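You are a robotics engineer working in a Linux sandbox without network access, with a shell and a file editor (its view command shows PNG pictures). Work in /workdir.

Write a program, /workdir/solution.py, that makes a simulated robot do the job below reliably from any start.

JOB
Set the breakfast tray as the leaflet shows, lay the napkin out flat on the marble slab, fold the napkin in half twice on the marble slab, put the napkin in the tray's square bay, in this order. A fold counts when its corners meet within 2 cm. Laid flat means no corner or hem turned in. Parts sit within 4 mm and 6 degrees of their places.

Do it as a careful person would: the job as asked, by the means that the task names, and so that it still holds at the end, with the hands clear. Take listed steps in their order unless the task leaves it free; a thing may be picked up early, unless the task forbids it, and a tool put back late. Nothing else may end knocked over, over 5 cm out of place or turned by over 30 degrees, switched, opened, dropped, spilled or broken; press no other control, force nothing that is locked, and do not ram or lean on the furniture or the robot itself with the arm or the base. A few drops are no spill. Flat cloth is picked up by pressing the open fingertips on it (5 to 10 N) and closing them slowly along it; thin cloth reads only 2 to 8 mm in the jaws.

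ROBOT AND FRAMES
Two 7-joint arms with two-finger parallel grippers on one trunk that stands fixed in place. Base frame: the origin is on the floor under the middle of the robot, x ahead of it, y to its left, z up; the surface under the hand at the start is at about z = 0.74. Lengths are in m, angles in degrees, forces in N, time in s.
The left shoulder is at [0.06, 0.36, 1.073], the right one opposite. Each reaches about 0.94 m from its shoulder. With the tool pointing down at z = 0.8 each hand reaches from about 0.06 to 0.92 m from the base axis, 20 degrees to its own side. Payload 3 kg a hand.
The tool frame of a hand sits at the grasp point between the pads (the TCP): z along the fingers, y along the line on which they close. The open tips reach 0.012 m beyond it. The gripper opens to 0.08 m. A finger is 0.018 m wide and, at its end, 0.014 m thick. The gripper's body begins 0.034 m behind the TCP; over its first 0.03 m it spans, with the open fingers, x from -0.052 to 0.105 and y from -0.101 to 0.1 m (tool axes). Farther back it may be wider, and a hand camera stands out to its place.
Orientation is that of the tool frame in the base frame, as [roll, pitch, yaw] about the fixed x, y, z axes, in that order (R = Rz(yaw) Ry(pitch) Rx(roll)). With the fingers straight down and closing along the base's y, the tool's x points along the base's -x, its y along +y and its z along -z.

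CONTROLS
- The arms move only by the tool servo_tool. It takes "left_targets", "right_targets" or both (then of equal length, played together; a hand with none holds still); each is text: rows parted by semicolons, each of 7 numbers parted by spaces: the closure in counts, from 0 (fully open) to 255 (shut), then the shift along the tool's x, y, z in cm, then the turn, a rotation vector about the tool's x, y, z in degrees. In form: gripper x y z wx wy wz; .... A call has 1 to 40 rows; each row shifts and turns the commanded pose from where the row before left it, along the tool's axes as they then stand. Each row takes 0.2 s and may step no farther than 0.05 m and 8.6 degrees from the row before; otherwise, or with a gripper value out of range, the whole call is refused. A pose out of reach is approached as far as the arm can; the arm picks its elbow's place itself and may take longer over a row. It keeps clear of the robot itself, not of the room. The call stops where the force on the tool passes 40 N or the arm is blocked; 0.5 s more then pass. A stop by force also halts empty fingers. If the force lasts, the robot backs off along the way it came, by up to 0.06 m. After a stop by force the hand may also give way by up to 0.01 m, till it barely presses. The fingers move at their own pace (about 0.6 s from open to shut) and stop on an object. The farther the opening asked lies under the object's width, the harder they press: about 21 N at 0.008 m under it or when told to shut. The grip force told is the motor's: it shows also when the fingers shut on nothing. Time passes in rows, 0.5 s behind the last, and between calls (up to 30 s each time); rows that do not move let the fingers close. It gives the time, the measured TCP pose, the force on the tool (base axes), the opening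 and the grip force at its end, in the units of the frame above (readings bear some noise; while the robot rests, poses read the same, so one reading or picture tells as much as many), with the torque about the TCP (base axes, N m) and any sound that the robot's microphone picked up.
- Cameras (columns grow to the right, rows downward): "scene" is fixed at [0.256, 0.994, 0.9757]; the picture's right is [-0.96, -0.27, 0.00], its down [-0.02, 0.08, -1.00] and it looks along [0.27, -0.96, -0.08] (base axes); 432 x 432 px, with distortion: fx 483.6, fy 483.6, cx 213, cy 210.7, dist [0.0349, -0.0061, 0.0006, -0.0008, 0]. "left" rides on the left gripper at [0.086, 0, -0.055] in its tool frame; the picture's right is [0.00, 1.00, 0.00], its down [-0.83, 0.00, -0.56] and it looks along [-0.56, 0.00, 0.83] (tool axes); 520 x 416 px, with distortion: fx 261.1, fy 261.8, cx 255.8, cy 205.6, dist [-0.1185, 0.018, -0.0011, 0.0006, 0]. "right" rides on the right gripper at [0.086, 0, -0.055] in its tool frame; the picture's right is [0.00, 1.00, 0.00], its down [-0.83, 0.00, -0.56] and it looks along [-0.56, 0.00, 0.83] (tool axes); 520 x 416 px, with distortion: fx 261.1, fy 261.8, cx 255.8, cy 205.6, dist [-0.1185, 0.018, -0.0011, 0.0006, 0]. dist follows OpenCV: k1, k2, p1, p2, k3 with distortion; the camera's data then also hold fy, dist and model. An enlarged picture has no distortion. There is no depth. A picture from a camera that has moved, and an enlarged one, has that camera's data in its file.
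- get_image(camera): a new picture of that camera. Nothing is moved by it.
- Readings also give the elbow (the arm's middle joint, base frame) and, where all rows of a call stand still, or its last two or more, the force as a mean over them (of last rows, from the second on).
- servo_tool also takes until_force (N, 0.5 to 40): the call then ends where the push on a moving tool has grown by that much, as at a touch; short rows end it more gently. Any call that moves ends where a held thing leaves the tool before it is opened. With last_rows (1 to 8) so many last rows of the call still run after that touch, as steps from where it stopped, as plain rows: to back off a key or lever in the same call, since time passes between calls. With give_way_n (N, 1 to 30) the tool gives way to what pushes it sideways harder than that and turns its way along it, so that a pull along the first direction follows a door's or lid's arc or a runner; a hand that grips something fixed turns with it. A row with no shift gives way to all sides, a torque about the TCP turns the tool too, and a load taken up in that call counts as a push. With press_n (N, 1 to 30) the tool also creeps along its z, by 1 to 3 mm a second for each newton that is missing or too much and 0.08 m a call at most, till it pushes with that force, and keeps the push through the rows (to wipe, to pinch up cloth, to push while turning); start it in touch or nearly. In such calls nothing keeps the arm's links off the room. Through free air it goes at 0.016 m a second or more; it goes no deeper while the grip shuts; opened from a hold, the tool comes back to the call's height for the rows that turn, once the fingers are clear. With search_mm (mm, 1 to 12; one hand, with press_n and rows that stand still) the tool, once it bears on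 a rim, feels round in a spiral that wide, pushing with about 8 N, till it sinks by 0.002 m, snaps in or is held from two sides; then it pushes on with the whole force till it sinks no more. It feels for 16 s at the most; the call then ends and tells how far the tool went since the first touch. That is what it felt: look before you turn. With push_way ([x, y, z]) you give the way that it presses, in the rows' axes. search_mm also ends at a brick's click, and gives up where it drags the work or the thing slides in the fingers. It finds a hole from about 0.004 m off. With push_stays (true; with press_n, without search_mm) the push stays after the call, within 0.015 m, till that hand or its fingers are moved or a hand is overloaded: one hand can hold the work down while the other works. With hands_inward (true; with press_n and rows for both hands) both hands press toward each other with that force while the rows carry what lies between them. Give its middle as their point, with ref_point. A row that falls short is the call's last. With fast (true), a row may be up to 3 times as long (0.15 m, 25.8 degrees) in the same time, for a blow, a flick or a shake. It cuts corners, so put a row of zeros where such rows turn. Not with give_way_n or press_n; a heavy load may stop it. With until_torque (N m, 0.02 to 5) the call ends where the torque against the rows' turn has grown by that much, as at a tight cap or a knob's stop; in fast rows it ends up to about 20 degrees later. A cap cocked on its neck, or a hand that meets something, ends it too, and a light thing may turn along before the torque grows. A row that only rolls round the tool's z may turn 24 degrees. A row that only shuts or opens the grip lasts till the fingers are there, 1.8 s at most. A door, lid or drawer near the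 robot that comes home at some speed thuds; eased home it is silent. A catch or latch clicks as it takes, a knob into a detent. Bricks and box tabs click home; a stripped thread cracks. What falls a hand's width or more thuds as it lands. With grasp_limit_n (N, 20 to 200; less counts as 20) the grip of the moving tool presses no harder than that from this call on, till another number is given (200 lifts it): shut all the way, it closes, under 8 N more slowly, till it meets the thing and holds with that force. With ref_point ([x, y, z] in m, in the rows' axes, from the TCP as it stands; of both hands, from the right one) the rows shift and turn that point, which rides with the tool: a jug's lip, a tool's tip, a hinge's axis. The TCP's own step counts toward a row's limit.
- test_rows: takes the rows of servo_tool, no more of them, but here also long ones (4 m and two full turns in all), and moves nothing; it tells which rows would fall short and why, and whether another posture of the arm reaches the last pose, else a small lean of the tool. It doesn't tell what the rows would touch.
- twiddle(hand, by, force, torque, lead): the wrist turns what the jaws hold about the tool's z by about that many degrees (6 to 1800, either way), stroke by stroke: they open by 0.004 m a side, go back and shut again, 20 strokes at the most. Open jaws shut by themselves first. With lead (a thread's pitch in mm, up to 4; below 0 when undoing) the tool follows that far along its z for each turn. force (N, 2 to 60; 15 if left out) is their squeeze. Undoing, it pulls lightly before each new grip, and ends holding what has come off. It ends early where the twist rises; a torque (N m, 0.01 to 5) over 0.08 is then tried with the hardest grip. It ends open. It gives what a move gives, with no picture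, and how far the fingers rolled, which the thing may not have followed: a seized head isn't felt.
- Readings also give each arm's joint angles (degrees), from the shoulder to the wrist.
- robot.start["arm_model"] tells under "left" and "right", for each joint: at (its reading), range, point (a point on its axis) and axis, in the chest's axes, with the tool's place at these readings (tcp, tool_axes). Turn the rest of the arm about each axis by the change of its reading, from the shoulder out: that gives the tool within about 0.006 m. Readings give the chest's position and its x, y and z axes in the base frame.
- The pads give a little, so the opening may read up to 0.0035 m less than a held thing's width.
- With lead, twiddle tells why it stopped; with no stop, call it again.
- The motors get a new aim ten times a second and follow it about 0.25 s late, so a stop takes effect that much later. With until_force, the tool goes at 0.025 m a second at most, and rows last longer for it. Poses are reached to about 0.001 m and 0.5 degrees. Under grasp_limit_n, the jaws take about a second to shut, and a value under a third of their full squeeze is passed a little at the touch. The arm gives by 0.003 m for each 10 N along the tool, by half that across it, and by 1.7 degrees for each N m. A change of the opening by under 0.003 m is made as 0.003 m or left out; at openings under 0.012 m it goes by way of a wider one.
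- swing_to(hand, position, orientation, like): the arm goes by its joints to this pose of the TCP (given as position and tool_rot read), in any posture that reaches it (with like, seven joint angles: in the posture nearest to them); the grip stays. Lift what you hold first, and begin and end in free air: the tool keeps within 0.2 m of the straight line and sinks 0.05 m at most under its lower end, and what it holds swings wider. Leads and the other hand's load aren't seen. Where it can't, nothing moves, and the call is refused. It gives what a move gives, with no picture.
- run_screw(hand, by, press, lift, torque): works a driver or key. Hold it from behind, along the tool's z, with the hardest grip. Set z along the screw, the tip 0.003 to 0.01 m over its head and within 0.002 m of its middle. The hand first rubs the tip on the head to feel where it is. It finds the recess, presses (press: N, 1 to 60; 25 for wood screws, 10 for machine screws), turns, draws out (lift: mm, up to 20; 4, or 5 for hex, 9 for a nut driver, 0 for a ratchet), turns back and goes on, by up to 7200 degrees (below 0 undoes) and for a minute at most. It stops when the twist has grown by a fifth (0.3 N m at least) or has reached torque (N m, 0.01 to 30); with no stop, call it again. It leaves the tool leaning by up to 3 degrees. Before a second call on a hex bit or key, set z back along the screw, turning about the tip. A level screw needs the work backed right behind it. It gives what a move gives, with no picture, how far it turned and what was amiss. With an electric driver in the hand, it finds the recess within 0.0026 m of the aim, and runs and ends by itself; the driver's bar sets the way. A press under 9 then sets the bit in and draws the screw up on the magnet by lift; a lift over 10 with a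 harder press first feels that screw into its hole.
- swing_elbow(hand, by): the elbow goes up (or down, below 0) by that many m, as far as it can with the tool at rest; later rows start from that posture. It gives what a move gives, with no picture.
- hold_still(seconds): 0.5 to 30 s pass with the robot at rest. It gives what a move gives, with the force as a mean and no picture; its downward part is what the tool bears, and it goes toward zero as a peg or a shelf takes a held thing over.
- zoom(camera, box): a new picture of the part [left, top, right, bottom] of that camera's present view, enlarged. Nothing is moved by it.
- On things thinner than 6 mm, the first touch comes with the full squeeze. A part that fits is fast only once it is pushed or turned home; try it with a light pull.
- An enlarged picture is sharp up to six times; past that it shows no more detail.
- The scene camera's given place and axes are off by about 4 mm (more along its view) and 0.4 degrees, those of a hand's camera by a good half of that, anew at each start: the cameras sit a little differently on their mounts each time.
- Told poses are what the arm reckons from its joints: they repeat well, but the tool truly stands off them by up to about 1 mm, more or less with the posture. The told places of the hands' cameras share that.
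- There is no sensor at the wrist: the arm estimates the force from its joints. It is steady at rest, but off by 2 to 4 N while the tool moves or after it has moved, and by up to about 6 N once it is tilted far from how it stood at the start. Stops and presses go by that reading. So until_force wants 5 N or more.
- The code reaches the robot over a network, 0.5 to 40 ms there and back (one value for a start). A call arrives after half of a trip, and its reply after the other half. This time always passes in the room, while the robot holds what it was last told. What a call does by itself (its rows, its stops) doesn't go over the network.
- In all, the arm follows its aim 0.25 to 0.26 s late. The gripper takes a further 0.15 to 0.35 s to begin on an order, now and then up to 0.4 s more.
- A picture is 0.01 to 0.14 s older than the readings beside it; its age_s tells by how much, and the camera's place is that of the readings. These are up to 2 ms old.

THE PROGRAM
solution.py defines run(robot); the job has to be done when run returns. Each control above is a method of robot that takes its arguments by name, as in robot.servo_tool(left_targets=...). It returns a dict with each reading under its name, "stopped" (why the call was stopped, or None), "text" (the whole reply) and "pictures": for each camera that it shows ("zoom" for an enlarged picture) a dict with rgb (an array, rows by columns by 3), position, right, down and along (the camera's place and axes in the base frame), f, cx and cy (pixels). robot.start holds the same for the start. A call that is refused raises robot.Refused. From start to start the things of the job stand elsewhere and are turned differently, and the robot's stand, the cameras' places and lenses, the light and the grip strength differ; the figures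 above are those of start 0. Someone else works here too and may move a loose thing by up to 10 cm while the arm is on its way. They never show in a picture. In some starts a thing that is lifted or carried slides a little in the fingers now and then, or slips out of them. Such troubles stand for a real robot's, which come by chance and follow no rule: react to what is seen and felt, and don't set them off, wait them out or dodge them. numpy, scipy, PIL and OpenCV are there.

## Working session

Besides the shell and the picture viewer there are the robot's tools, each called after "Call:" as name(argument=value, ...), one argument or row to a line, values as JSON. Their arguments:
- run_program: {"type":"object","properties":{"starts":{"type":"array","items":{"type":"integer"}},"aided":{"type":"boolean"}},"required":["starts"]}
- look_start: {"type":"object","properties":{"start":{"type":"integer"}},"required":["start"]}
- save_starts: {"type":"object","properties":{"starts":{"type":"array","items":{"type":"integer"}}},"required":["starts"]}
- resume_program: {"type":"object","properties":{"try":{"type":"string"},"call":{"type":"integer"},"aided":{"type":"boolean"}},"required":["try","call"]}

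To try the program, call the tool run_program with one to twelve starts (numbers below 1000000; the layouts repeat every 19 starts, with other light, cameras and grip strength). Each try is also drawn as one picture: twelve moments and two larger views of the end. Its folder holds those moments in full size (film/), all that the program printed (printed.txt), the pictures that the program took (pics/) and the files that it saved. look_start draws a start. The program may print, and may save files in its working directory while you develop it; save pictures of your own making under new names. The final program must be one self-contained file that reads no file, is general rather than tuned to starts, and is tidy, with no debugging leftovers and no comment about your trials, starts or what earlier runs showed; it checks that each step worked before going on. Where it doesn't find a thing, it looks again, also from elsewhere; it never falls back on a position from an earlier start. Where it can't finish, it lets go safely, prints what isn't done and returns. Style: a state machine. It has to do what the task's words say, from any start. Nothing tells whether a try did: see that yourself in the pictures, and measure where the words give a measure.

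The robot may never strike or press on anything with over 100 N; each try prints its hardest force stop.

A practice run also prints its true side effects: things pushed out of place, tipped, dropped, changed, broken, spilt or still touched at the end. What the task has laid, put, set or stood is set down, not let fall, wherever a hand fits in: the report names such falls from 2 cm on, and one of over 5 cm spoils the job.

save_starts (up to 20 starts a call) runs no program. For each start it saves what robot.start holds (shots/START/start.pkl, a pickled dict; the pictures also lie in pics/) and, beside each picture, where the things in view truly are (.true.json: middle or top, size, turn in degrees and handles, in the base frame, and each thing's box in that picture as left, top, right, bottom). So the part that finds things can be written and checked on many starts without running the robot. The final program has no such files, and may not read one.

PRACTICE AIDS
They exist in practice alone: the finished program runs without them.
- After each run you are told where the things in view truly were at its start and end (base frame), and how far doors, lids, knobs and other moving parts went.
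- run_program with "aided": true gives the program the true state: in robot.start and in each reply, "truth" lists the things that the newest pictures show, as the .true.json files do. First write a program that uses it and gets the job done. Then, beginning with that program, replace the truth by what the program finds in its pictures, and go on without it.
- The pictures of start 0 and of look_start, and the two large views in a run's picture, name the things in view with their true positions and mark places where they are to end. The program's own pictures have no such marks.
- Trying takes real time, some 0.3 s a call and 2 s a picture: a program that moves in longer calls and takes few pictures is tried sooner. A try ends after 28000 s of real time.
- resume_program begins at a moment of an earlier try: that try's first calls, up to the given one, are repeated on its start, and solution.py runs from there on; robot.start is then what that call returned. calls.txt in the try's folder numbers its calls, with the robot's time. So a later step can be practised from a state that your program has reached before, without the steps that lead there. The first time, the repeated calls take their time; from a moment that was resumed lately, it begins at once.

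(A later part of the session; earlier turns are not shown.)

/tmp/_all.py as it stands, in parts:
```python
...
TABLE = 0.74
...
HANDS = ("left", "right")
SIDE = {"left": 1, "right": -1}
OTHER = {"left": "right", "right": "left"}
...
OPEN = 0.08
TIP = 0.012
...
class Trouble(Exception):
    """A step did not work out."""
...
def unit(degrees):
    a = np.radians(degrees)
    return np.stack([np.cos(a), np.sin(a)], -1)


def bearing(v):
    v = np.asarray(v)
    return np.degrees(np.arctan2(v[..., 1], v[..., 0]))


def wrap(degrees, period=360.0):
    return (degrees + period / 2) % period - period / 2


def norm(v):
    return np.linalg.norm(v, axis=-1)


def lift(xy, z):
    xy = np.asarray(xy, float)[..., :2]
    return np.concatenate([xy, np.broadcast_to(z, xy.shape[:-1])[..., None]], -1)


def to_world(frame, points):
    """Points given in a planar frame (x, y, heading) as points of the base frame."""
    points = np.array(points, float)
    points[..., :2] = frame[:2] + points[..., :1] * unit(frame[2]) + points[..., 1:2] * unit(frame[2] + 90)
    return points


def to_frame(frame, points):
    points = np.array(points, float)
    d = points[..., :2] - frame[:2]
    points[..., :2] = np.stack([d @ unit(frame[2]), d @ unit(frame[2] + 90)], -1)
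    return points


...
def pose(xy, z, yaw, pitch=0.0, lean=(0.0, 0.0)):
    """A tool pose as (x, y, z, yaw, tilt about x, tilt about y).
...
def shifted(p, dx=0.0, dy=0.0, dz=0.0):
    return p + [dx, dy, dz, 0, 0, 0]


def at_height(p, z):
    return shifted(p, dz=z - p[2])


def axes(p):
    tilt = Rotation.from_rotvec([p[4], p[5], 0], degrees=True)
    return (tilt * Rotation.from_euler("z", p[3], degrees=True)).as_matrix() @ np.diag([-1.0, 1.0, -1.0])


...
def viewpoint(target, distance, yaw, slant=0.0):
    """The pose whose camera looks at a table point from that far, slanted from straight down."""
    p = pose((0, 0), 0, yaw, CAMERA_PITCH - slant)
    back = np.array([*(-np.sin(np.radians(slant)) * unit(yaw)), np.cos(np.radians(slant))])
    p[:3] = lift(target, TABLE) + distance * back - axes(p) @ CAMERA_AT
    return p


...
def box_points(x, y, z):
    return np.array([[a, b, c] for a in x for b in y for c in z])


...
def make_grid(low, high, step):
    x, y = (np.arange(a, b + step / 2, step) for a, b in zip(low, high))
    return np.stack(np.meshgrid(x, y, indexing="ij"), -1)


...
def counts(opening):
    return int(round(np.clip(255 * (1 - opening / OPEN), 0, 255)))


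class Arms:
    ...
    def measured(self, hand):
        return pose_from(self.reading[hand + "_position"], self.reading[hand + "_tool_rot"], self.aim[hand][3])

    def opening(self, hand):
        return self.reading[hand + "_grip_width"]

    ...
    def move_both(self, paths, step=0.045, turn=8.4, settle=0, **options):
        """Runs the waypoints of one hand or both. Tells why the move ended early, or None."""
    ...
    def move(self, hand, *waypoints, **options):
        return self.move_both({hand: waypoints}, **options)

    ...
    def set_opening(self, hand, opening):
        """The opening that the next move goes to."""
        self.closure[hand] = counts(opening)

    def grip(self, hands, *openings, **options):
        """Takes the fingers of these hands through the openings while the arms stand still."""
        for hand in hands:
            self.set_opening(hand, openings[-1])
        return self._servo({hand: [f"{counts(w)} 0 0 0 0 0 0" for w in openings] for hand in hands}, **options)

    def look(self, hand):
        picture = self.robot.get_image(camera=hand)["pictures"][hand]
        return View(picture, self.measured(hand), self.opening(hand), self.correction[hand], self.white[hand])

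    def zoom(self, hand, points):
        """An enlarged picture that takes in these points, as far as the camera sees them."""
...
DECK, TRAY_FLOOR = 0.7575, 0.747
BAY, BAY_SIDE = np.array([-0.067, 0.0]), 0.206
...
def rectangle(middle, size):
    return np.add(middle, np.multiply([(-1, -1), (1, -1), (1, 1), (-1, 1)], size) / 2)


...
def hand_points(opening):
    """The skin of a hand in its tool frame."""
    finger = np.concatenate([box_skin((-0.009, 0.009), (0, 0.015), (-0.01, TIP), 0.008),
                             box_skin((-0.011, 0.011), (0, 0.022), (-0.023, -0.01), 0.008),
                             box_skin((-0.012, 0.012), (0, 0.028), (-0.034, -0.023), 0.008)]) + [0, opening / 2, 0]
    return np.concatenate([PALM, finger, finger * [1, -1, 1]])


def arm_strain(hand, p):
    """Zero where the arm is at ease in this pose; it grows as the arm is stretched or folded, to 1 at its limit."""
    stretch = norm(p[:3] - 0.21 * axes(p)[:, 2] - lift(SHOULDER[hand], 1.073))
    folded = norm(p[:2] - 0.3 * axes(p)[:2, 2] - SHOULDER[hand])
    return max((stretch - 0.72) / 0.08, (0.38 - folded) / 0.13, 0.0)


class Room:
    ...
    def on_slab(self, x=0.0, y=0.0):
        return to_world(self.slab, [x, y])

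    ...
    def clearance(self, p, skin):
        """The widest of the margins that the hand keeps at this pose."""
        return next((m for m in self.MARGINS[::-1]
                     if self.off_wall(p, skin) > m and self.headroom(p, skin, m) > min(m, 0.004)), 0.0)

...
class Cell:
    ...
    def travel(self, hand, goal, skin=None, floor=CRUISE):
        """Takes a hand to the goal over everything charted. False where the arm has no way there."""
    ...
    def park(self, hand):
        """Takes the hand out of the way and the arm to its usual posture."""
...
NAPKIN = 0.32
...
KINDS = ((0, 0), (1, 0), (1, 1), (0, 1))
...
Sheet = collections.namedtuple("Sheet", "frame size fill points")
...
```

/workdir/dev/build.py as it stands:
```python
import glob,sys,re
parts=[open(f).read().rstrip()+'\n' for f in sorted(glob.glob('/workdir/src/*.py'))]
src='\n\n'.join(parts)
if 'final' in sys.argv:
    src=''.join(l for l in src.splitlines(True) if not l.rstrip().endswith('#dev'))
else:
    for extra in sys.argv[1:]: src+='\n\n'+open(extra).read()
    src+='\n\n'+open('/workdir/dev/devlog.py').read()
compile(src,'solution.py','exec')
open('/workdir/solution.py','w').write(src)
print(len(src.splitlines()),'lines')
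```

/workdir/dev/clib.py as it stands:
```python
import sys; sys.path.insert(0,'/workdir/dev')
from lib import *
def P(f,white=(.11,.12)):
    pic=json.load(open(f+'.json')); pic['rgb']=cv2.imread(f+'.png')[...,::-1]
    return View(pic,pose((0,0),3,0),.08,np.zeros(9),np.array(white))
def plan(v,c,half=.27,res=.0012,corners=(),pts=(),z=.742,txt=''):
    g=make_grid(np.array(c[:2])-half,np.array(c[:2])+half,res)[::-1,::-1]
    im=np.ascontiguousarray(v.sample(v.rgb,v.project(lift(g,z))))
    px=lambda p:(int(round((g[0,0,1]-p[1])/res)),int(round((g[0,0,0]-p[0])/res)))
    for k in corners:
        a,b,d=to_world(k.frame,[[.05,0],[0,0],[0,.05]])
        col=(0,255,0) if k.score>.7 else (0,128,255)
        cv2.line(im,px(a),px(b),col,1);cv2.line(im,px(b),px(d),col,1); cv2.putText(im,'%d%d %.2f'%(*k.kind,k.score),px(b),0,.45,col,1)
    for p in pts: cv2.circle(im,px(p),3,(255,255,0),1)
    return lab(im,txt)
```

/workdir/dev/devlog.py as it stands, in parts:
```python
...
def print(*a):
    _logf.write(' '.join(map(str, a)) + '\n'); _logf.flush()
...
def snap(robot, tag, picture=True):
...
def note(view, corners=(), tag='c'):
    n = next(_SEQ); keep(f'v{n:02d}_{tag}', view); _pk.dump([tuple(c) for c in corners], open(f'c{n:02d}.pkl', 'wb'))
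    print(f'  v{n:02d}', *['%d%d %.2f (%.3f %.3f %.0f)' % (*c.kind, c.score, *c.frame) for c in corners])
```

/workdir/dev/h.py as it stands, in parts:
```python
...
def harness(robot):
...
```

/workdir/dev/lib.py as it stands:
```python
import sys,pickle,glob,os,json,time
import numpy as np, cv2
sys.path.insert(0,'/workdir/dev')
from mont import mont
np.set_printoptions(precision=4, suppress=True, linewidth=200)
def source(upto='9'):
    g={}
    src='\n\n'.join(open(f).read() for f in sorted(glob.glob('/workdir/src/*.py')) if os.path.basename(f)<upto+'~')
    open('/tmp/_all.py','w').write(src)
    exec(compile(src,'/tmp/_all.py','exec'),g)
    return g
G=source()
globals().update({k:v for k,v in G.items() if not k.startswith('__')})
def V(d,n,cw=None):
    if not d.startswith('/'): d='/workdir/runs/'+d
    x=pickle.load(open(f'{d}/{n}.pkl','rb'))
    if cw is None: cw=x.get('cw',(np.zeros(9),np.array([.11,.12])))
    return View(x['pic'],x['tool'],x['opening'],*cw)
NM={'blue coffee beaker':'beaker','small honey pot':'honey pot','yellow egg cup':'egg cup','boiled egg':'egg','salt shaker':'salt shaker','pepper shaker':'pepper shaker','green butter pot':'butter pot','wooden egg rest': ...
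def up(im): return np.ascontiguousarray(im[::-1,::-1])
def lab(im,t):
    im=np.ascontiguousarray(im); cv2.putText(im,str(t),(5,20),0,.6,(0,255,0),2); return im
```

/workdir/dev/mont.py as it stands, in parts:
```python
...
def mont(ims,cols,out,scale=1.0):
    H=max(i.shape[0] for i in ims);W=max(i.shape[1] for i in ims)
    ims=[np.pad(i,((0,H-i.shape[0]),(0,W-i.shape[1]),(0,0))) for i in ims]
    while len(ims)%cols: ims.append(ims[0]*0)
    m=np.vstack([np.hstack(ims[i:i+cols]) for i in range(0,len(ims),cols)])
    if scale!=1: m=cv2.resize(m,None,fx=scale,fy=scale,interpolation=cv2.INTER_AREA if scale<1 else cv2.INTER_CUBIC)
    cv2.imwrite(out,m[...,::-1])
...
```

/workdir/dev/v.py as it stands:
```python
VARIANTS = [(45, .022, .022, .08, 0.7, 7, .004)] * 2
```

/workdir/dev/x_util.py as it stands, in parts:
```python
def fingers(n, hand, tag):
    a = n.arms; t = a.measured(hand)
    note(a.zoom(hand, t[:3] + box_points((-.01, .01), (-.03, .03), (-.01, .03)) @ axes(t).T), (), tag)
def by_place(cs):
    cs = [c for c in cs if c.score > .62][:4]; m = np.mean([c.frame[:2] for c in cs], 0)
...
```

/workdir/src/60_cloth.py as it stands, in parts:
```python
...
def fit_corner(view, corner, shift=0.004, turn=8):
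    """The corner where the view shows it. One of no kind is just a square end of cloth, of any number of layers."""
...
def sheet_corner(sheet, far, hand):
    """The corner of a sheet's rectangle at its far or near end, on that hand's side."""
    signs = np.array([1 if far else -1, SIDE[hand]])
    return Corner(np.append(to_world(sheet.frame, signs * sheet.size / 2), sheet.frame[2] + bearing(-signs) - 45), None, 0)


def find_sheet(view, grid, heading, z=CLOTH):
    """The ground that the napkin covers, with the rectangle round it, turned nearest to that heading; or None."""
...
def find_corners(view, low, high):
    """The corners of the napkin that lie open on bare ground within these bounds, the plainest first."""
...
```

```bash
cd /workdir && cp -r src old/src_1620 && cat > src/70_napkin.py <<'E'
# ---------------------------------------------------------------- handling the napkin

TOUCH = TABLE + TIP
HOVER = TABLE + 0.09
JAWS = 0.04
DIAGONAL, FIRST_HEM, SECOND_HEM = (0.01, 0.01, 45), (0.012, 0.007, 0), (0.007, 0.012, 90)
ANY_WAY = (DIAGONAL, FIRST_HEM, SECOND_HEM)

# How a hand folds: where it pinches a corner, how far its wrist turns and leans outward, where it ends, measured
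# inward from the corner below, and which way it then strokes.
Hold = collections.namedtuple("Hold", "way turn lean inset stroke")


def pinch_pose(frame, way, yaw, pitch=0.0, lean=(0.0, 0.0)):
    """The pose, near that yaw, that closes on a place of the cloth. The way gives the place and the inward line."""
    inward = frame[2] + way[2]
    return pose(to_world(frame, way[:2]), TOUCH, yaw + wrap(inward + 90 - yaw, 180), pitch, lean)


def adjacent(a, b):
    return sum(a.kind) % 2 != sum(b.kind) % 2


def hem_toward(corner, place):
    """The bearing of the corner's hem that points more toward the place, and the turn from there to the diagonal."""
    x, y = to_frame(corner.frame, place[:2])
    return (corner.frame[2], 45) if x > y else (corner.frame[2] + 90, -45)


def measures(sheet, length, width, slack=0.022):
    """Whether the sheet is a smooth rectangle of about that size."""
    return bool(sheet) and sheet.fill > 0.86 and np.all(np.abs(sheet.size - (length, width) - 0.004) < slack)


def paths(*stages):
    return {hand: [stage[hand] for stage in stages] for hand in stages[0]}


class NapkinHandler:
    """Spreads, folds and stows the napkin."""

    FOLD_PATH = ((0.11, 0.13), (0.06, 0.095), (0.025, 0.06), (0.005, 0.035), (0.0, 0.018))
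    FIRST_FOLD = {hand: Hold(DIAGONAL, 45, 0, (0.02, 0.02), 45) for hand in HANDS}
    SECOND_FOLD = {"left": Hold((0.013, 0.013, 45), 45, 0, (0.02, 0.02), 45),
                   "right": Hold((0.008, 0.016, 0), 0, 13, (0.031, 0.016), 0)}

    def __init__(self, cell):
        self.cell, self.arms, self.room = cell, cell.arms, cell.room
        self.view = self.sheet = None
        self.heading = 0.0

    # looking

    def overview(self, hand, x=0.0, y=0.0):
        """An enlarged picture of the slab, or of a place beside it, from above."""
        room = self.room
        self.arms.set_opening(hand, OPEN)
        for distance, slant in ((0.47, 24), (0.47, 31), (0.44, 38)):
            if self.cell.travel(hand, viewpoint(room.on_slab(x + 0.09, y), distance, 0, slant)):
                return self.arms.zoom(hand, lift(to_world(room.slab, rectangle((x - 0.03, y), (0.44, 0.54))), TABLE))
        raise Trouble("there is no view of the slab")

    def survey(self):
        """Finds the napkin as it lies now, looking beside the slab where it runs out of the picture."""
        room = self.room
        self.cell.park("left")
        grid = to_world(room.slab, make_grid((-0.26, -0.5), (self.leaflet_foot() + 0.02, 0.5), 0.0015))
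        for hand, y in (("right", 0.0), ("right", -0.27), ("left", 0.25)):
            self.cell.park(OTHER[hand])
            self.view = self.overview(hand, y=y)
            self.sheet = find_sheet(self.view, grid, self.heading)
            note(self.view, (), "survey")  #dev
            print("  sheet", self.sheet and (to_frame(room.slab, self.sheet.frame), self.sheet.size, round(self.sheet.fill, 3)))  #dev
            if self.sheet and np.abs(to_frame(room.slab, self.sheet.points)[:, 1] - y).max() < 0.265:
                self.heading = self.sheet.frame[2]
                return self.sheet
        raise Trouble("the napkin is nowhere to be seen")

    def corners(self, view):
        corners = find_corners(view, self.room.on_slab(-0.24, -0.24), self.room.on_slab(0.19, 0.3))
        note(view, corners[:5])  #dev
        return corners

    def leaflet_foot(self):
        """How far ahead of the slab's middle the leaflet begins."""
        room = self.room
        return min(to_frame(room.slab, to_world(room.leaflet, [[0, -0.17], [0, 0.17]]))[:, 0])

    def flat_corner(self, far, hand):
        """That corner of the spread napkin, told by its checks."""
        guess = sheet_corner(self.sheet, far, hand)
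        return max((fit_corner(self.view, guess._replace(kind=kind), 0.014, 8) for kind in KINDS), key=lambda c: c.score)

    def lies_flat(self):
        """Whether the napkin shows its whole square, with all four corners turned out."""
        if not measures(self.sheet, NAPKIN, NAPKIN):
            return False
        corners = [self.flat_corner(far, hand) for far in (False, True) for hand in HANDS]
        print("  flat", *["%d%d %.2f %s" % (*c.kind, c.score, c.frame) for c in corners])  #dev
        return min(corner.score for corner in corners) > 0.6

    # the fingers

    def hover(self, hand, frame, ways, yaw, lean=(0.0, 0.0)):
        """Takes the hand over the cloth in the first way that has room. Gives that way and the hand's pitch."""
        self.arms.set_opening(hand, JAWS)
        for way, turn, pitch in itertools.product(ways, (0, -180, 180), (0, -15, 15)):
            p = pinch_pose(frame, way, yaw + turn, pitch, lean)
            if (arm_strain(hand, p) < 1 and self.room.clearance(shifted(p, dz=0.01), hand_points(JAWS)) > 0.005
                    and self.cell.travel(hand, at_height(p, HOVER))):
                return way, pitch
        raise Trouble(f"the {hand} hand cannot get at the napkin")

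    def touch(self, hand, p):
        """Lowers the fingertips until they bear on the cloth."""
        if self.arms.move(hand, shifted(p, dz=0.03), settle=2):
            raise Trouble("something is in the way of the fingers")
        self.arms.move(hand, shifted(p, dz=-0.008), step=0.004, until_force=5)

    def pinch(self, hand, p):
        """Presses the open fingertips on the cloth, closes them along it and lifts it a little."""
        arms = self.arms
        self.touch(hand, p)
        arms.grip([hand], JAWS, JAWS, 0.014, 0, 0, 0, press_n=7)
        arms.aim[hand] = arms.measured(hand)
        print("  PINCH", hand, p, arms.aim[hand][2], arms.opening(hand))  #dev
        arms.move(hand, shifted(p, dz=0.025), step=0.01, settle=1)
        print("    width", arms.opening(hand))  #dev
        return self.holds(hand)

    def holds(self, hand):
        return self.arms.closure[hand] == counts(0) and self.arms.opening(hand) > 0.0001

    def take_corner(self, hand, corner, ways, yaw, lean=(0.0, 0.0)):
        way, pitch = self.hover(hand, corner.frame, ways, yaw, lean)
        for _ in range(3):
            view = self.arms.look(hand)
            corner = fit_corner(view, corner, 0.024, 12)
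            note(view, [corner])  #dev
            if corner.score < 0.55:
                break
            if self.pinch(hand, pinch_pose(corner.frame, way, self.arms.aim[hand][3], pitch, lean)):
                return corner
            self.arms.set_opening(hand, JAWS)
            self.arms.move(hand, at_height(self.arms.aim[hand], HOVER), settle=2)
        raise Trouble("a corner of the napkin was not caught")

    def carry(self, waypoints, **options):
        stopped = self.arms.move_both(waypoints, **options)
        print("  carry", *[(self.arms.measured(h)[:4], self.arms.opening(h)) for h in waypoints], stopped or "")  #dev
        if stopped or not all(self.holds(hand) for hand in waypoints):
            raise Trouble(f"the napkin was not carried ({stopped or 'it slipped'})")

    def let_go(self, strokes, opening=0.03):
        """Opens the fingers and strokes the cloth that they held flat, each hand by its own shift."""
        arms = self.arms
        for hand in strokes:
            arms.set_opening(hand, opening)
        arms.move_both({hand: [arms.aim[hand]] for hand in strokes}, settle=3)
        ends = {hand: shifted(arms.aim[hand], *stroke) for hand, stroke in strokes.items()}
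        arms.move_both({hand: [end] for hand, end in ends.items()}, step=0.008)
        arms.move_both({hand: [at_height(end, HOVER)] for hand, end in ends.items()}, step=0.02)

    def slide(self, goal, floor=TABLE):
        """Presses the open fingers on the middle of the napkin and slides it to that place and heading."""
        arms, hand, frame = self.arms, "right", self.sheet.frame
        turn = goal[2] - frame[2]
        start, end = (pose(place, floor + TIP, s * turn / 2) for place, s in ((frame, -1), (goal, 1)))
        arms.set_opening(hand, 0.07)
        if not self.cell.travel(hand, at_height(start, HOVER)):
            raise Trouble("the hand cannot get over the napkin")
        self.touch(hand, start)
        stopped = arms.move(hand, at_height(end, arms.aim[hand][2]), step=0.008, turn=4, press_n=4, settle=1)
        arms.aim[hand] = arms.measured(hand)
        print("  slide", stopped, arms.aim[hand])  #dev
        arms.move(hand, at_height(arms.aim[hand], HOVER), step=0.02)
        self.heading = goal[2]

    # laying it flat

    def take_for_hanging(self, hand, corner, other_place):
        """Takes a corner so that the jaws come to stand square to the hem when that hangs between the hands."""
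        hem, turn = hem_toward(corner, other_place)
        hanging = -90 * SIDE[hand]
        ideal = hanging - turn - wrap(hanging - hem)
        self.take_corner(hand, corner, ANY_WAY, ideal)
        print("  twist", hand, self.arms.aim[hand][3] - ideal)  #dev

    def draw_out(self, hand):
        """Lifts the napkin by the held corner and lays it out toward the hand's own side."""
        room, s, yaw = self.room, SIDE[hand], self.arms.aim[hand][3]
        places = ((-0.14, 0.45), (-0.04, 0.28), (0.16, 0.08), (0.2, 0.06))
        path = [pose(room.on_slab(-0.06, s * y), TABLE + z, -45 * s) for y, z in places]
        self.carry({hand: [pose(self.arms.aim[hand][:2], TABLE + 0.2, yaw), *path]}, step=0.03, settle=2)
        snap(self.arms.robot, "drawn")  #dev

    def spread(self):
        """Takes two neighbouring corners, draws the hem between them taut and lays the napkin down from it."""
        arms, room = self.arms, self.room
        corners = self.corners(self.view)
        if not corners or corners[0].score < 0.6:
            raise Trouble("no corner of the napkin shows")
        first = corners[0]
        second = next((c for c in corners if c.score > 0.8 and adjacent(c, first)
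                       and norm((c.frame - first.frame)[:2]) > 0.17), None)
        if second:
            left, right = sorted((first, second), key=lambda c: -c.frame[1])
            self.take_for_hanging("right", right, left.frame)
            self.take_for_hanging("left", left, right.frame)
        else:
            hand = "left" if first.frame[1] > room.slab[1] - 0.03 else "right"
            self.cell.park(OTHER[hand])
            self.take_corner(hand, first, ANY_WAY, -90 * SIDE[hand])
            self.draw_out(hand)
            second = next((c for c in self.corners(self.overview(OTHER[hand])) if c.score > 0.7 and adjacent(c, first)), None)
            if not second:
                raise Trouble("no second corner of the napkin shows")
            self.take_for_hanging(OTHER[hand], second, arms.aim[hand])
        self.lay_down(self.stretch())
        self.heading = room.slab[2]

    def abreast(self, x, z, half, yaw=-90, pitch=0, y=0.0):
        """The poses of both hands, side by side over the slab; the yaw is the left one's."""
        return {hand: pose(self.room.on_slab(x, y + SIDE[hand] * half), TABLE + z, SIDE[hand] * yaw, pitch) for hand in HANDS}

    def stretch(self):
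        """Lifts the two held corners and draws the hem between them taut. Gives half its length."""
        arms = self.arms
        raised = {hand: at_height(arms.aim[hand], TABLE + 0.14) for hand in HANDS}
        self.carry(paths(raised, self.abreast(-0.1, 0.38, 0.11)), step=0.03, settle=2)
        arms.move_both(paths(self.abreast(-0.1, 0.38, 0.17)), step=0.006, until_force=5)
        span = norm(arms.measured("left")[:3] - arms.measured("right")[:3])
        snap(arms.robot, "taut %.3f" % span)  #dev
        return span / 2 - 0.004

    def lay_down(self, half):
        """Draws the hanging napkin over the table's edge and along the slab."""
        end, y = min(0.125, self.leaflet_foot() - 0.022), 0.02
        self.carry(paths(self.abreast(-0.24, 0.35, half, y=y), self.abreast(-0.24, 0.25, half, y=y),
                         self.abreast(-0.05, 0.07, half, -45, y=y), self.abreast(end - 0.04, 0.035, half, 0, -15, y)), step=0.025)
        self.carry(paths(self.abreast(end, 0.016, half, 0, -15, y)), step=0.01, settle=1)
        snap(self.arms.robot, "laid")  #dev
        self.let_go({hand: (0, 0.035 * SIDE[hand]) for hand in HANDS}, 0.022)

    # folding

    def fold(self, near, holds, thickness):
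        """Takes the two near corners, lifts them and lays them on the far ones, which it finds on the way."""
        arms, room = self.arms, self.room
        heading = near["left"].frame[2] + 90
        width = norm((near["left"].frame - near["right"].frame)[:2])
        half = (width - sum(hold.inset[1] for hold in holds.values())) / 2

        def stance(hand, xy, z, share):
            """The hand's pose, with its wrist turned by that share of its turn: from -1 at the pinch to 1 at the end."""
            hold = holds[hand]
            return pose(xy, TABLE + z, heading + SIDE[hand] * (share * hold.turn - 90), 0, hold.lean * unit(heading + 90 * SIDE[hand]))

        drag = np.zeros(3)
        for hand, hold in holds.items():
            p = stance(hand, (0, 0), 0, -1)
            corner = near[hand]._replace(frame=near[hand].frame + drag)
            self.take_corner(hand, corner, [hold.way], p[3], hold.lean * unit(heading + 90 * SIDE[hand]))
            fingers(self, hand, "held")  #dev
            drag = np.append(0.01 * unit(heading + 135), 0)
        snap(arms.robot, "held")  #dev
        heading = room.slab[2]
        x, y = min(-0.17, self.leaflet_foot() - 0.32), 0.02
        places = {hand: room.on_slab(x, y + SIDE[hand] * half) for hand in HANDS}
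        self.carry({hand: [stance(hand, xy - (0.03, 0), 0.08, 0), stance(hand, xy, 0.15, 0)] for hand, xy in places.items()}, step=0.02)
        snap(arms.robot, "up")  #dev
        below = Sheet(np.append(room.on_slab(x + 0.145, y), heading), np.array([0.16, width]), 1, None)
        below = {hand: sheet_corner(below, True, hand) for hand in HANDS}
        for stage, (back, z) in enumerate(self.FOLD_PATH):
            heading = bearing(below["left"].frame - below["right"].frame) - 90
            targets = {hand: to_world(np.append(below[hand].frame[:2], heading), (-back - hold.inset[0], -SIDE[hand] * hold.inset[1]))
                       for hand, hold in holds.items()}
            self.carry({hand: [stance(hand, xy, z + thickness, min(1, (stage + 1) / 3))] for hand, xy in targets.items()},
                       step=0.015, settle=2 if stage in (1, 4) else 0)
            if stage == 1:
                snap(arms.robot, "k1")  #dev
                views = {hand: arms.look(hand) for hand in HANDS}
                below = {hand: fit_corner(views[hand], corner, 0.03, 10) for hand, corner in below.items()}
                [note(views[h], [below[h]], "k1") for h in HANDS]  #dev
                if min(corner.score for corner in below.values()) < 0.62:
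                    raise Trouble("the far corners of the napkin do not show")
        snap(arms.robot, "end")  #dev
        self.let_go({hand: 0.045 * unit(heading + SIDE[hand] * hold.stroke) for hand, hold in holds.items()})
        self.heading = heading

    def fold_once(self):
        self.fold({hand: self.flat_corner(False, hand) for hand in HANDS}, self.FIRST_FOLD, 0.0)

    def turn_strip(self):
        """Turns the once folded napkin so that it points ahead, with its hems on the left."""
        self.slide(np.append(self.room.on_slab(min(-0.025, self.leaflet_foot() - 0.17), 0.02), self.room.slab[2] + 94))

    def fold_twice(self):
        sheet = self.sheet._replace(frame=self.sheet.frame - (0, 0, 90), size=self.sheet.size[::-1])
        self.fold({hand: fit_corner(self.view, sheet_corner(sheet, False, hand), 0.008, 6) for hand in HANDS}, self.SECOND_FOLD, 0.004)

    # putting it away

    def line_up(self):
        """Slides the folded napkin up to the tray's bay, with its last fold toward it."""
        tray = self.room.tray
        self.slide(np.append(to_world(tray, BAY + (0, 0.24)), tray[2] + 92))

    def stow(self):
        """Takes the napkin by its last fold and draws it over the rim into the bay."""
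        arms, tray, sheet, hand = self.arms, self.room.tray, self.sheet, "right"
        edge = np.append(to_world(sheet.frame, (-sheet.size[0] / 2, 0)), sheet.frame[2])
        way, pitch = self.hover(hand, edge, [(0.012, 0, 0)], tray[2])
        if not self.pinch(hand, pinch_pose(edge, way, arms.aim[hand][3], pitch)):
            raise Trouble("the folded napkin was not caught")
        fingers(self, hand, "held")  #dev
        path = [pose(to_world(tray, BAY + (0, y)), z, tray[2]) for y, z in ((0.13, TABLE + 0.06), (-0.02, TABLE + 0.06), (-0.058, DECK + 0.016))]
        self.carry({hand: path}, step=0.012, settle=2)
        snap(arms.robot, "over")  #dev
        self.let_go({hand: 0.02 * unit(tray[2] - 90)})
E
cat > dev/x_all.py <<'E'
def report(robot, tag):
    T = snap(robot, tag)
    if T is not None:
        pairs = sorted((norm(T[i] - T[j]) * 1000, norm((T[i] - T[j])[:2]) * 1000) for i in range(4) for j in range(i))
        print('PAIRS', tag, ' '.join('%.0f/%.0f' % p for p in pairs), 'z', np.round((T[:, 2] - TABLE) * 1000))
def run(robot):
    cell, n = harness(robot)
    for step in STEPS:
        print('==', step, n.arms.reading['clock']); n.survey()
        if step == 'fold_once': print('flat?', n.lies_flat())
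        getattr(n, step)(); report(robot, step)
    n.survey()
E
python3 - <<'E'
import re
s=open('/workdir/dev/devlog.py').read()
s=s.replace("""*['%d%d %.2f (%.3f %.3f %.0f)' % (*c.kind, c.score, *c.frame) for c in corners]""","""*['%d%d %.2f (%.3f %.3f %.0f)' % (*(c.kind or (9, 9)), c.score, *c.frame) for c in corners]""")
s+='''def fingers(n, hand, tag):
    a = n.arms; t = a.measured(hand)
    note(a.zoom(hand, t[:3] + box_points((-.01, .01), (-.03, .03), (-.01, .03)) @ axes(t).T), (), tag)
'''
open('/workdir/dev/devlog.py','w').write(s)
E
echo "STEPS=['fold_once','turn_strip','fold_twice','line_up','stow']" > dev/v.py; python3 dev/build.py dev/h.py dev/v.py dev/x_all.py
```

```text
1776 lines
```

Call:
resume_program(
  try="019_start5",
  call=286,
  aided=true,
)

```text
start 5: the program ran to its end; ended at 603 s after 119 calls; force stops 0; side effects: none; picture: runs/040_start5/film.png
truly, at the start (base frame, m): blue coffee beaker middle [0.81, 0.248, 0.773], turned 38.0 degrees; small honey pot middle [0.751, 0.333, 0.766], turned -120.0 degrees; yellow egg cup middle [0.634, 0.227, 0.763], turned -93.0 degrees; boiled egg middle [0.71, 0.234, 0.767], turned -140.0 degrees; salt shaker middle [0.544, 0.224, 0.769], turned 178.0 degrees; pepper shaker middle [0.489, 0.233, 0.769], turned -145.0 degrees; napkin middle [0.638, -0.044, 0.756], its own corners [[0.654, -0.016, 0.741], [0.733, -0.039, 0.743], [0.705, -0.144, 0.742], [0.497, 0.008, 0.741]], 34% lying open; marble slab top [0.645, -0.06, 0.74], turned 90.0 degrees; tray's square bay top [0.571, -0.406, 0.747], turned -90.0 degrees; short roof peg middle [0.5, 0.697, 0.767], turned -90.0 degrees; short roof peg middle [0.545, 0.697, 0.767], turned -90.0 degrees; fat ball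 middle [0.505, 0.61, 0.781], turned -90.0 degrees; fat ball middle [0.505, 0.53, 0.781], turned -90.0 degrees; joinery board middle [0.63, 0.775, 0.759], turned -90.0 degrees; feeder floor middle [0.685, 0.775, 0.776], turned -90.0 degrees; fat ball middle [0.505, 0.45, 0.781], turned -90.0 degrees
truly, at the end (base frame, m): blue coffee beaker middle [0.777, -0.478, 0.78], turned -111.0 degrees; small honey pot middle [0.776, -0.335, 0.773], turned 136.0 degrees; yellow egg cup middle [0.761, -0.405, 0.77], turned -123.0 degrees; boiled egg middle [0.761, -0.405, 0.802], turned 161.0 degrees; salt shaker middle [0.705, -0.335, 0.776], turned 148.0 degrees; pepper shaker middle [0.705, -0.476, 0.776], turned 155.0 degrees; green butter pot middle [0.701, -0.406, 0.761], turned 7.0 degrees; napkin middle [0.572, -0.397, 0.75], its own corners [[0.5, -0.316, 0.76], [0.5, -0.318, 0.758], [0.501, -0.31, 0.748], [0.494, -0.34, 0.754]], 26% lying open; marble slab top [0.645, -0.06, 0.74], turned 90.0 degrees; tray's square bay top [0.571, -0.406, 0.747], turned -90.0 degrees; breakfast tray middle [0.638, -0.406, 0.756], turned -90.0 degrees; red feeder roof middle [0.675, 0.5, 0.78], turned 0.0 degrees; level float middle [0.59, -0.605, 0.785], turned -90.0 degrees; cork stopper middle [0.665, -0.603, 0.765], turned -90.0 degrees; clear sight tube middle [0.735, -0.605, 0.774], turned -90.0 degrees; wooden egg rest middle [0.61, 0.32, 0.749], turned -90.0 degrees
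```

```bash
cd /workdir; d=$(ls -d runs/* | tail -1); echo $d; cut -c1-210 $d/log.txt
```

```text
runs/040_start5
BASE 015_start5 [ 0.6447 -0.062   0.    ] [ 0.8147 -0.0407 -0.0096]
== fold_once 417.9
  v00
  sheet (array([-0.0076,  0.0335,  0.6511]), array([0.3259, 0.3256]), np.float64(0.949))
  flat 00 0.96 [  0.4736   0.1308 -89.4929] 01 0.98 [ 0.4813 -0.1889  1.9471] 10 0.89 [   0.7975    0.1272 -186.5489] 11 0.89 [ 0.8001 -0.1894 90.6511]
flat? True
  v01 00 0.97 (0.476 0.133 -89)
  PINCH left [   0.486     0.1227    0.752  -134.4929   -0.       -0.    ] 0.7536 0.0017
    width 0.0017
  v02
  v03 01 0.97 (0.469 -0.176 1)
  PINCH right [  0.4792  -0.1661   0.752  135.6511  -0.       0.    ] 0.7536 0.002
    width 0.002
  v04
NAP held [[0.491, 0.127, 0.774], [0.478, -0.167, 0.761], [0.777, -0.188, 0.751], [0.771, 0.118, 0.747]] 0.95 0.774
  carry (array([  0.4753,   0.0976,   0.8886, -90.6997]), 0.0017) (array([ 0.4746, -0.1826,  0.8906, 90.5002]), 0.002) 
NAP up [[0.476, 0.104, 0.887], [0.475, -0.181, 0.878], [0.705, -0.217, 0.751], [0.703, 0.084, 0.747]] 0.77 0.889
  carry (array([  0.5709,   0.0974,   0.8672, -75.6998]), 0.0017) (array([ 0.5708, -0.1816,  0.87  , 75.1003]), 0.002) 
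  carry (array([  0.6196,   0.098 ,   0.8357, -59.8997]), 0.0017) (array([ 0.6201, -0.1817,  0.8351, 60.3002]), 0.002) 
NAP k1 [[0.616, 0.103, 0.834], [0.621, -0.18, 0.823], [0.705, -0.217, 0.751], [0.702, 0.084, 0.747]] 0.5 0.834
  v08 99 0.83 (0.705 0.105 -179)
  v09 99 0.82 (0.713 -0.213 94)
  carry (array([  0.6597,   0.0854,   0.7999, -43.3001]), 0.0017) (array([ 0.6672, -0.1926,  0.7992, 46.7   ]), 0.002) 
  carry (array([  0.6799,   0.0851,   0.7762, -43.4001]), 0.0017) (array([ 0.6868, -0.1925,  0.7745, 46.7   ]), 0.002) 
  carry (array([  0.6851,   0.086 ,   0.7589, -43.4001]), 0.0017) (array([ 0.6919, -0.1927,  0.7572, 46.7   ]), 0.002) 
NAP end [[0.68, 0.09, 0.757], [0.693, -0.191, 0.745], [0.71, -0.216, 0.741], [0.7, 0.087, 0.745]] 0.5 0.757
NAP fold_once [[0.703, 0.103, 0.748], [0.705, -0.206, 0.756], [0.71, -0.217, 0.743], [0.707, 0.092, 0.748]] 0.5 0.756
PAIRS fold_once 12/12 18/12 298/298 309/309 309/309 320/320 z [ 8. 16.  3.  8.]
== turn_strip 464.1
  joints left [2.7, -27.9, -29.4, 143.2, -15.1, 62.5, -16.2]
  v12
  sheet (array([-0.0175,  0.0092,  1.4976]), array([0.1649, 0.3317]), np.float64(0.927))
  slide None [ 0.6192 -0.0422  0.754  46.1     0.      0.    ]
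NAP turn_strip [[0.467, 0.039, 0.748], [0.776, 0.03, 0.756], [0.788, 0.034, 0.743], [0.481, 0.043, 0.748]] 0.5 0.756
PAIRS turn_strip 15/15 18/13 295/295 307/307 309/309 321/321 z [ 8. 16.  3.  8.]
== fold_twice 490.1
  v14
  sheet (array([-0.0258,  0.0202, 89.0906]), array([0.1643, 0.3256]), np.float64(0.934))
  v15 99 0.84 (0.458 0.040 -86)
  PINCH left [   0.4716    0.0283    0.752  -131.3014   -0.        0.    ] 0.7544 0.002
    width 0.0018
  v16
  v17 99 0.81 (0.433 -0.092 -7)
  PINCH right [ 0.4434 -0.0772  0.752  82.7546 12.9984 -0.2063] 0.7553 0.0015
    width 0.0015
  v18
NAP held [[0.474, 0.032, 0.783], [0.755, 0.023, 0.756], [0.767, 0.026, 0.743], [0.482, 0.041, 0.768]] 0.48 0.783
  carry (array([  0.4744,   0.0168,   0.8885, -89.7   ]), 0.0018) (array([ 0.4749, -0.1   ,  0.8907, 89.6224]), 0.0015) 
NAP up [[0.474, 0.021, 0.896], [0.707, 0.038, 0.755], [0.719, 0.042, 0.743], [0.474, 0.033, 0.882]] 0.39 0.896
  carry (array([  0.5696,   0.0152,   0.8718, -74.9002]), 0.0018) (array([ 0.5588, -0.1018,  0.8745, 89.7885]), 0.0015) 
  carry (array([  0.6192,   0.015 ,   0.837 , -59.9001]), 0.0018) (array([ 0.6086, -0.1015,  0.8396, 89.7886]), 0.0015) 
NAP k1 [[0.616, 0.019, 0.845], [0.707, 0.039, 0.755], [0.719, 0.042, 0.743], [0.61, 0.029, 0.83]] 0.26 0.845
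  v22 99 0.83 (0.715 0.043 -184)
  v23 99 0.80 (0.710 -0.112 94)
  carry (array([  0.669 ,   0.0262,   0.8017, -46.5005]), 0.0018) (array([ 0.6542, -0.0941,  0.8047, 88.1   ]), 0.0015) 
  carry (array([  0.6886,   0.0253,   0.7774, -46.6   ]), 0.0018) (array([ 0.6748, -0.0949,  0.7788, 88.1113]), 0.0015) 
  carry (array([  0.6941,   0.0253,   0.7602, -46.6   ]), 0.0018) (array([ 0.6799, -0.0942,  0.7652, 88.1887]), 0.0017) 
NAP end [[0.69, 0.029, 0.768], [0.707, 0.038, 0.757], [0.719, 0.042, 0.743], [0.682, 0.037, 0.754]] 0.26 0.768
NAP fold_twice [[0.716, 0.049, 0.753], [0.712, 0.049, 0.751], [0.719, 0.049, 0.741], [0.697, 0.045, 0.748]] 0.26 0.759
PAIRS fold_twice 4/4 12/7 12/3 16/16 20/19 23/22 z [13. 11.  1.  8.]
== line_up 538.2
  joints left [15.7, -31.9, -41.4, 143.0, -22.7, 63.9, -10.3]
  v26
  sheet (array([-0.0018,  0.0306,  4.0856]), array([0.1639, 0.1668]), np.float64(0.92))
  slide None [ 0.5695 -0.1655  0.7546 44.1     0.0696 -0.0718]
NAP line_up [[0.491, -0.09, 0.753], [0.49, -0.094, 0.751], [0.49, -0.087, 0.741], [0.488, -0.108, 0.749]] 0.26 0.759
PAIRS line_up 5/4 12/7 12/3 14/14 19/18 23/21 z [13. 11.  1.  9.]
== stow 564.8
  v28
  sheet (array([-0.076 , -0.1062, 92.8624]), array([0.1668, 0.1661]), np.float64(0.932))
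  PINCH right [ 0.5723 -0.2396  0.752   2.8624 -0.      0.    ] 0.7551 0.0077
    width 0.002
  v29
  carry (array([ 0.5698, -0.4627,  0.7743,  0.1003]), 0.002) 
NAP over [[0.5, -0.316, 0.76], [0.5, -0.318, 0.758], [0.501, -0.31, 0.748], [0.495, -0.34, 0.754]] 0.25 0.772
NAP stow [[0.5, -0.316, 0.76], [0.5, -0.318, 0.758], [0.501, -0.31, 0.748], [0.494, -0.34, 0.754]] 0.26 0.767
PAIRS stow 3/2 13/8 13/6 23/23 25/25 31/31 z [20. 18.  8. 14.]
  v32
  sheet (array([-0.0586, -0.2845, 72.4744]), array([0.0817, 0.1779]), np.float64(0.705))
  v33
  sheet (array([-0.0695, -0.3365, 90.    ]), array([0.177, 0.165]), np.float64(0.908))
```

```bash
cd /workdir && python3 dev/see.py 4 0.75 040_:'v02*,v04*,v12*,v16*,v18*,v26*,v29*,v33*,s*_over*,s*_end*,s*_stow*'
```

```text
(no output)
```

View /workdir/view/a.png

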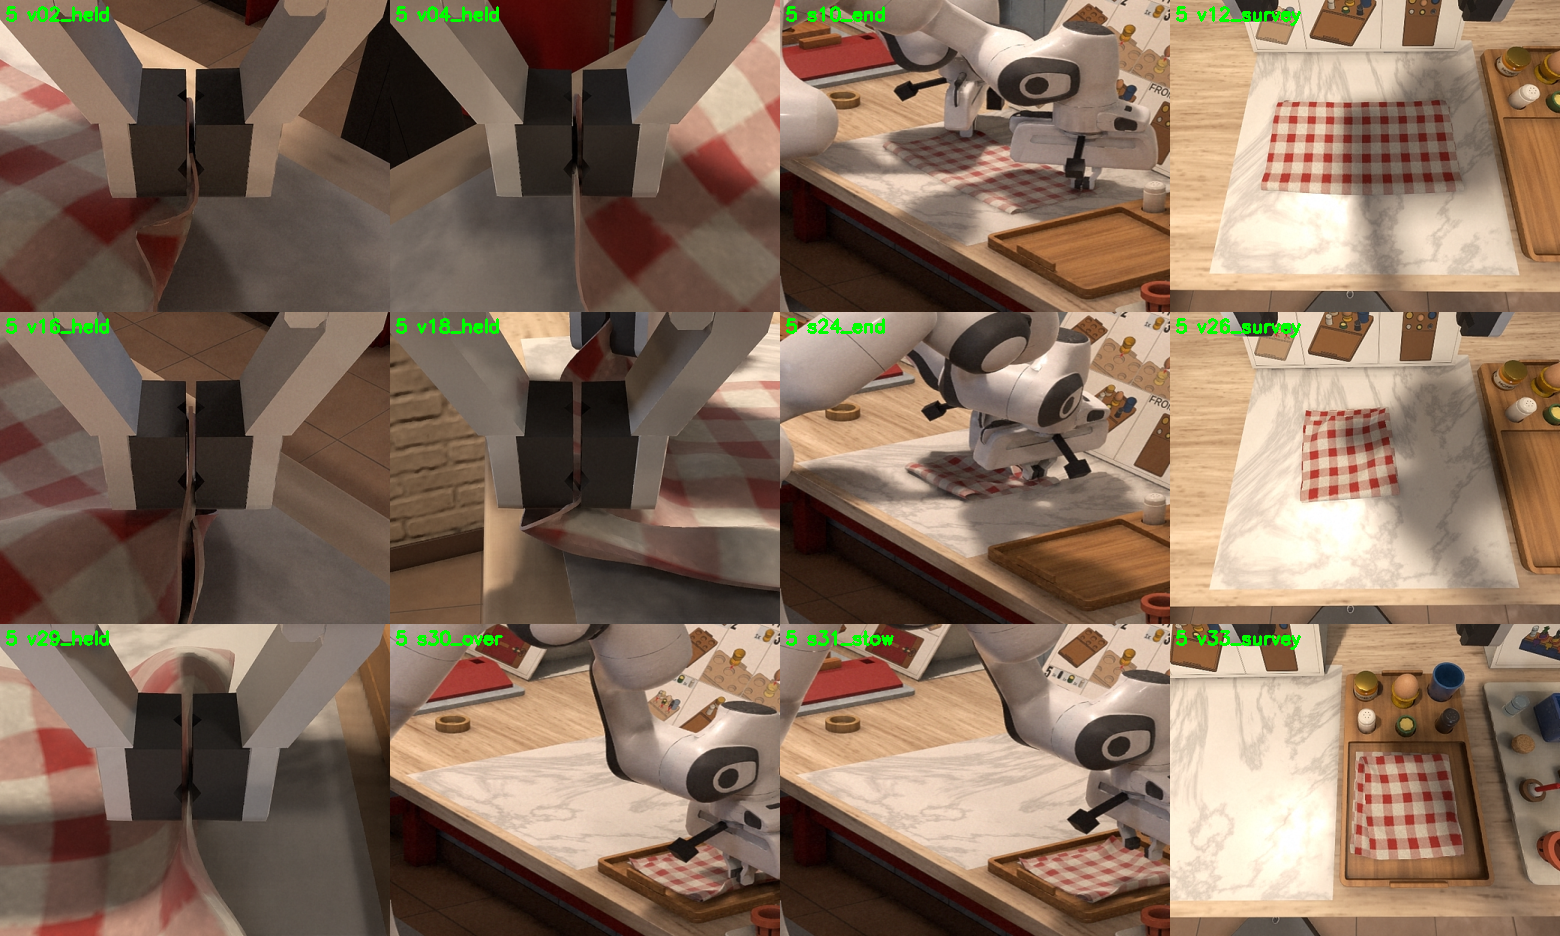

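```bash
cd /workdir && for d in runs/015_* runs/016_* runs/040_*; do python3 - "$d" <<'E'
import sys,os,glob,time
d=sys.argv[1]; fs=glob.glob(d+'/*.pkl')
ts=sorted(os.path.getmtime(f) for f in fs)
f=lambda t:time.strftime('%H:%M:%S',time.gmtime(t))
print(d,len(fs),f(ts[0]),f(ts[-1]), open(d+'/calls.txt').read().strip().split('\n')[-1][:60])
E
done; grep -n "servo\|zoom\|get_image" runs/040_start5/calls.txt | tail -62 | cut -c1-90 | awk 'NR%1==0' | grep -n "zoom" 
```

```text
runs/015_start12 33 12:45:51 12:49:06 575 726.0 s servo_tool
runs/015_start13 70 12:45:52 12:56:03 623 768.1 s get_image
runs/015_start4 51 12:45:54 12:51:21 688 867.1 s servo_tool
runs/015_start5 37 12:45:55 12:49:32 249 344.6 s servo_tool
runs/015_start6 52 12:45:49 12:51:28 336 466.3 s servo_tool
runs/016_start14 56 13:04:37 13:15:21 463 676.1 s servo_tool
runs/040_start5 40 16:13:09 16:26:13 405 603.2 s zoom
3:336:336 490.1 s zoom
5:339:339 494.4 s zoom
12:347:347 508.7 s zoom
19:355:355 521.5 s zoom
20:356:356 521.5 s zoom
22:358:358 524.1 s zoom
25:361:361 528.0 s zoom
31:367:367 532.4 s zoom
35:371:371 538.2 s zoom
38:376:376 550.4 s zoom
44:383:383 564.8 s zoom
46:386:386 569.0 s zoom
52:393:393 584.7 s zoom
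54:395:395 589.8 s zoom
58:399:399 593.8 s zoom
60:402:402 599.6 s zoom
62:405:405 603.2 s zoomTraceback (most recent call last):
  File "<stdin>", line 5, in <module>
IndexError: list index out of range
Traceback (most recent call last):
  File "<stdin>", line 5, in <module>
IndexError: list index out of range
```

```bash
cd /workdir && cat > dev/t_tips.py <<'E'
import sys; sys.path.insert(0,'/workdir/dev')
from clib import *
ims=[]
for n,c,pts in [('v00_survey',(.79,.12),[(.788,.116)]),('v00_survey',(.79,-.19),[(.796,-.192)]),('v08_k1',(.70,.09),[(.702,.084)]),('v09_k1',(.70,-.21),[(.705,-.217)]),('v15_c',(.47,.035),[(.467,.039),(.481,.043)]),('v22_k1',(.71,.04),[(.707,.039),(.719,.042)]),('v12_survey',(.70,-.21),[(.705,-.206),(.71,-.217)]),('v26_survey',(.71,.045),[(.716,.049),(.697,.045)])]:
    v=V('040_start5',n); ims.append(plan(v,c,.04,.0002,pts=pts,txt=n))
mont(ims,4,'/workdir/view/a.png')
E
python3 dev/t_tips.py
```

```text
(no output)
```

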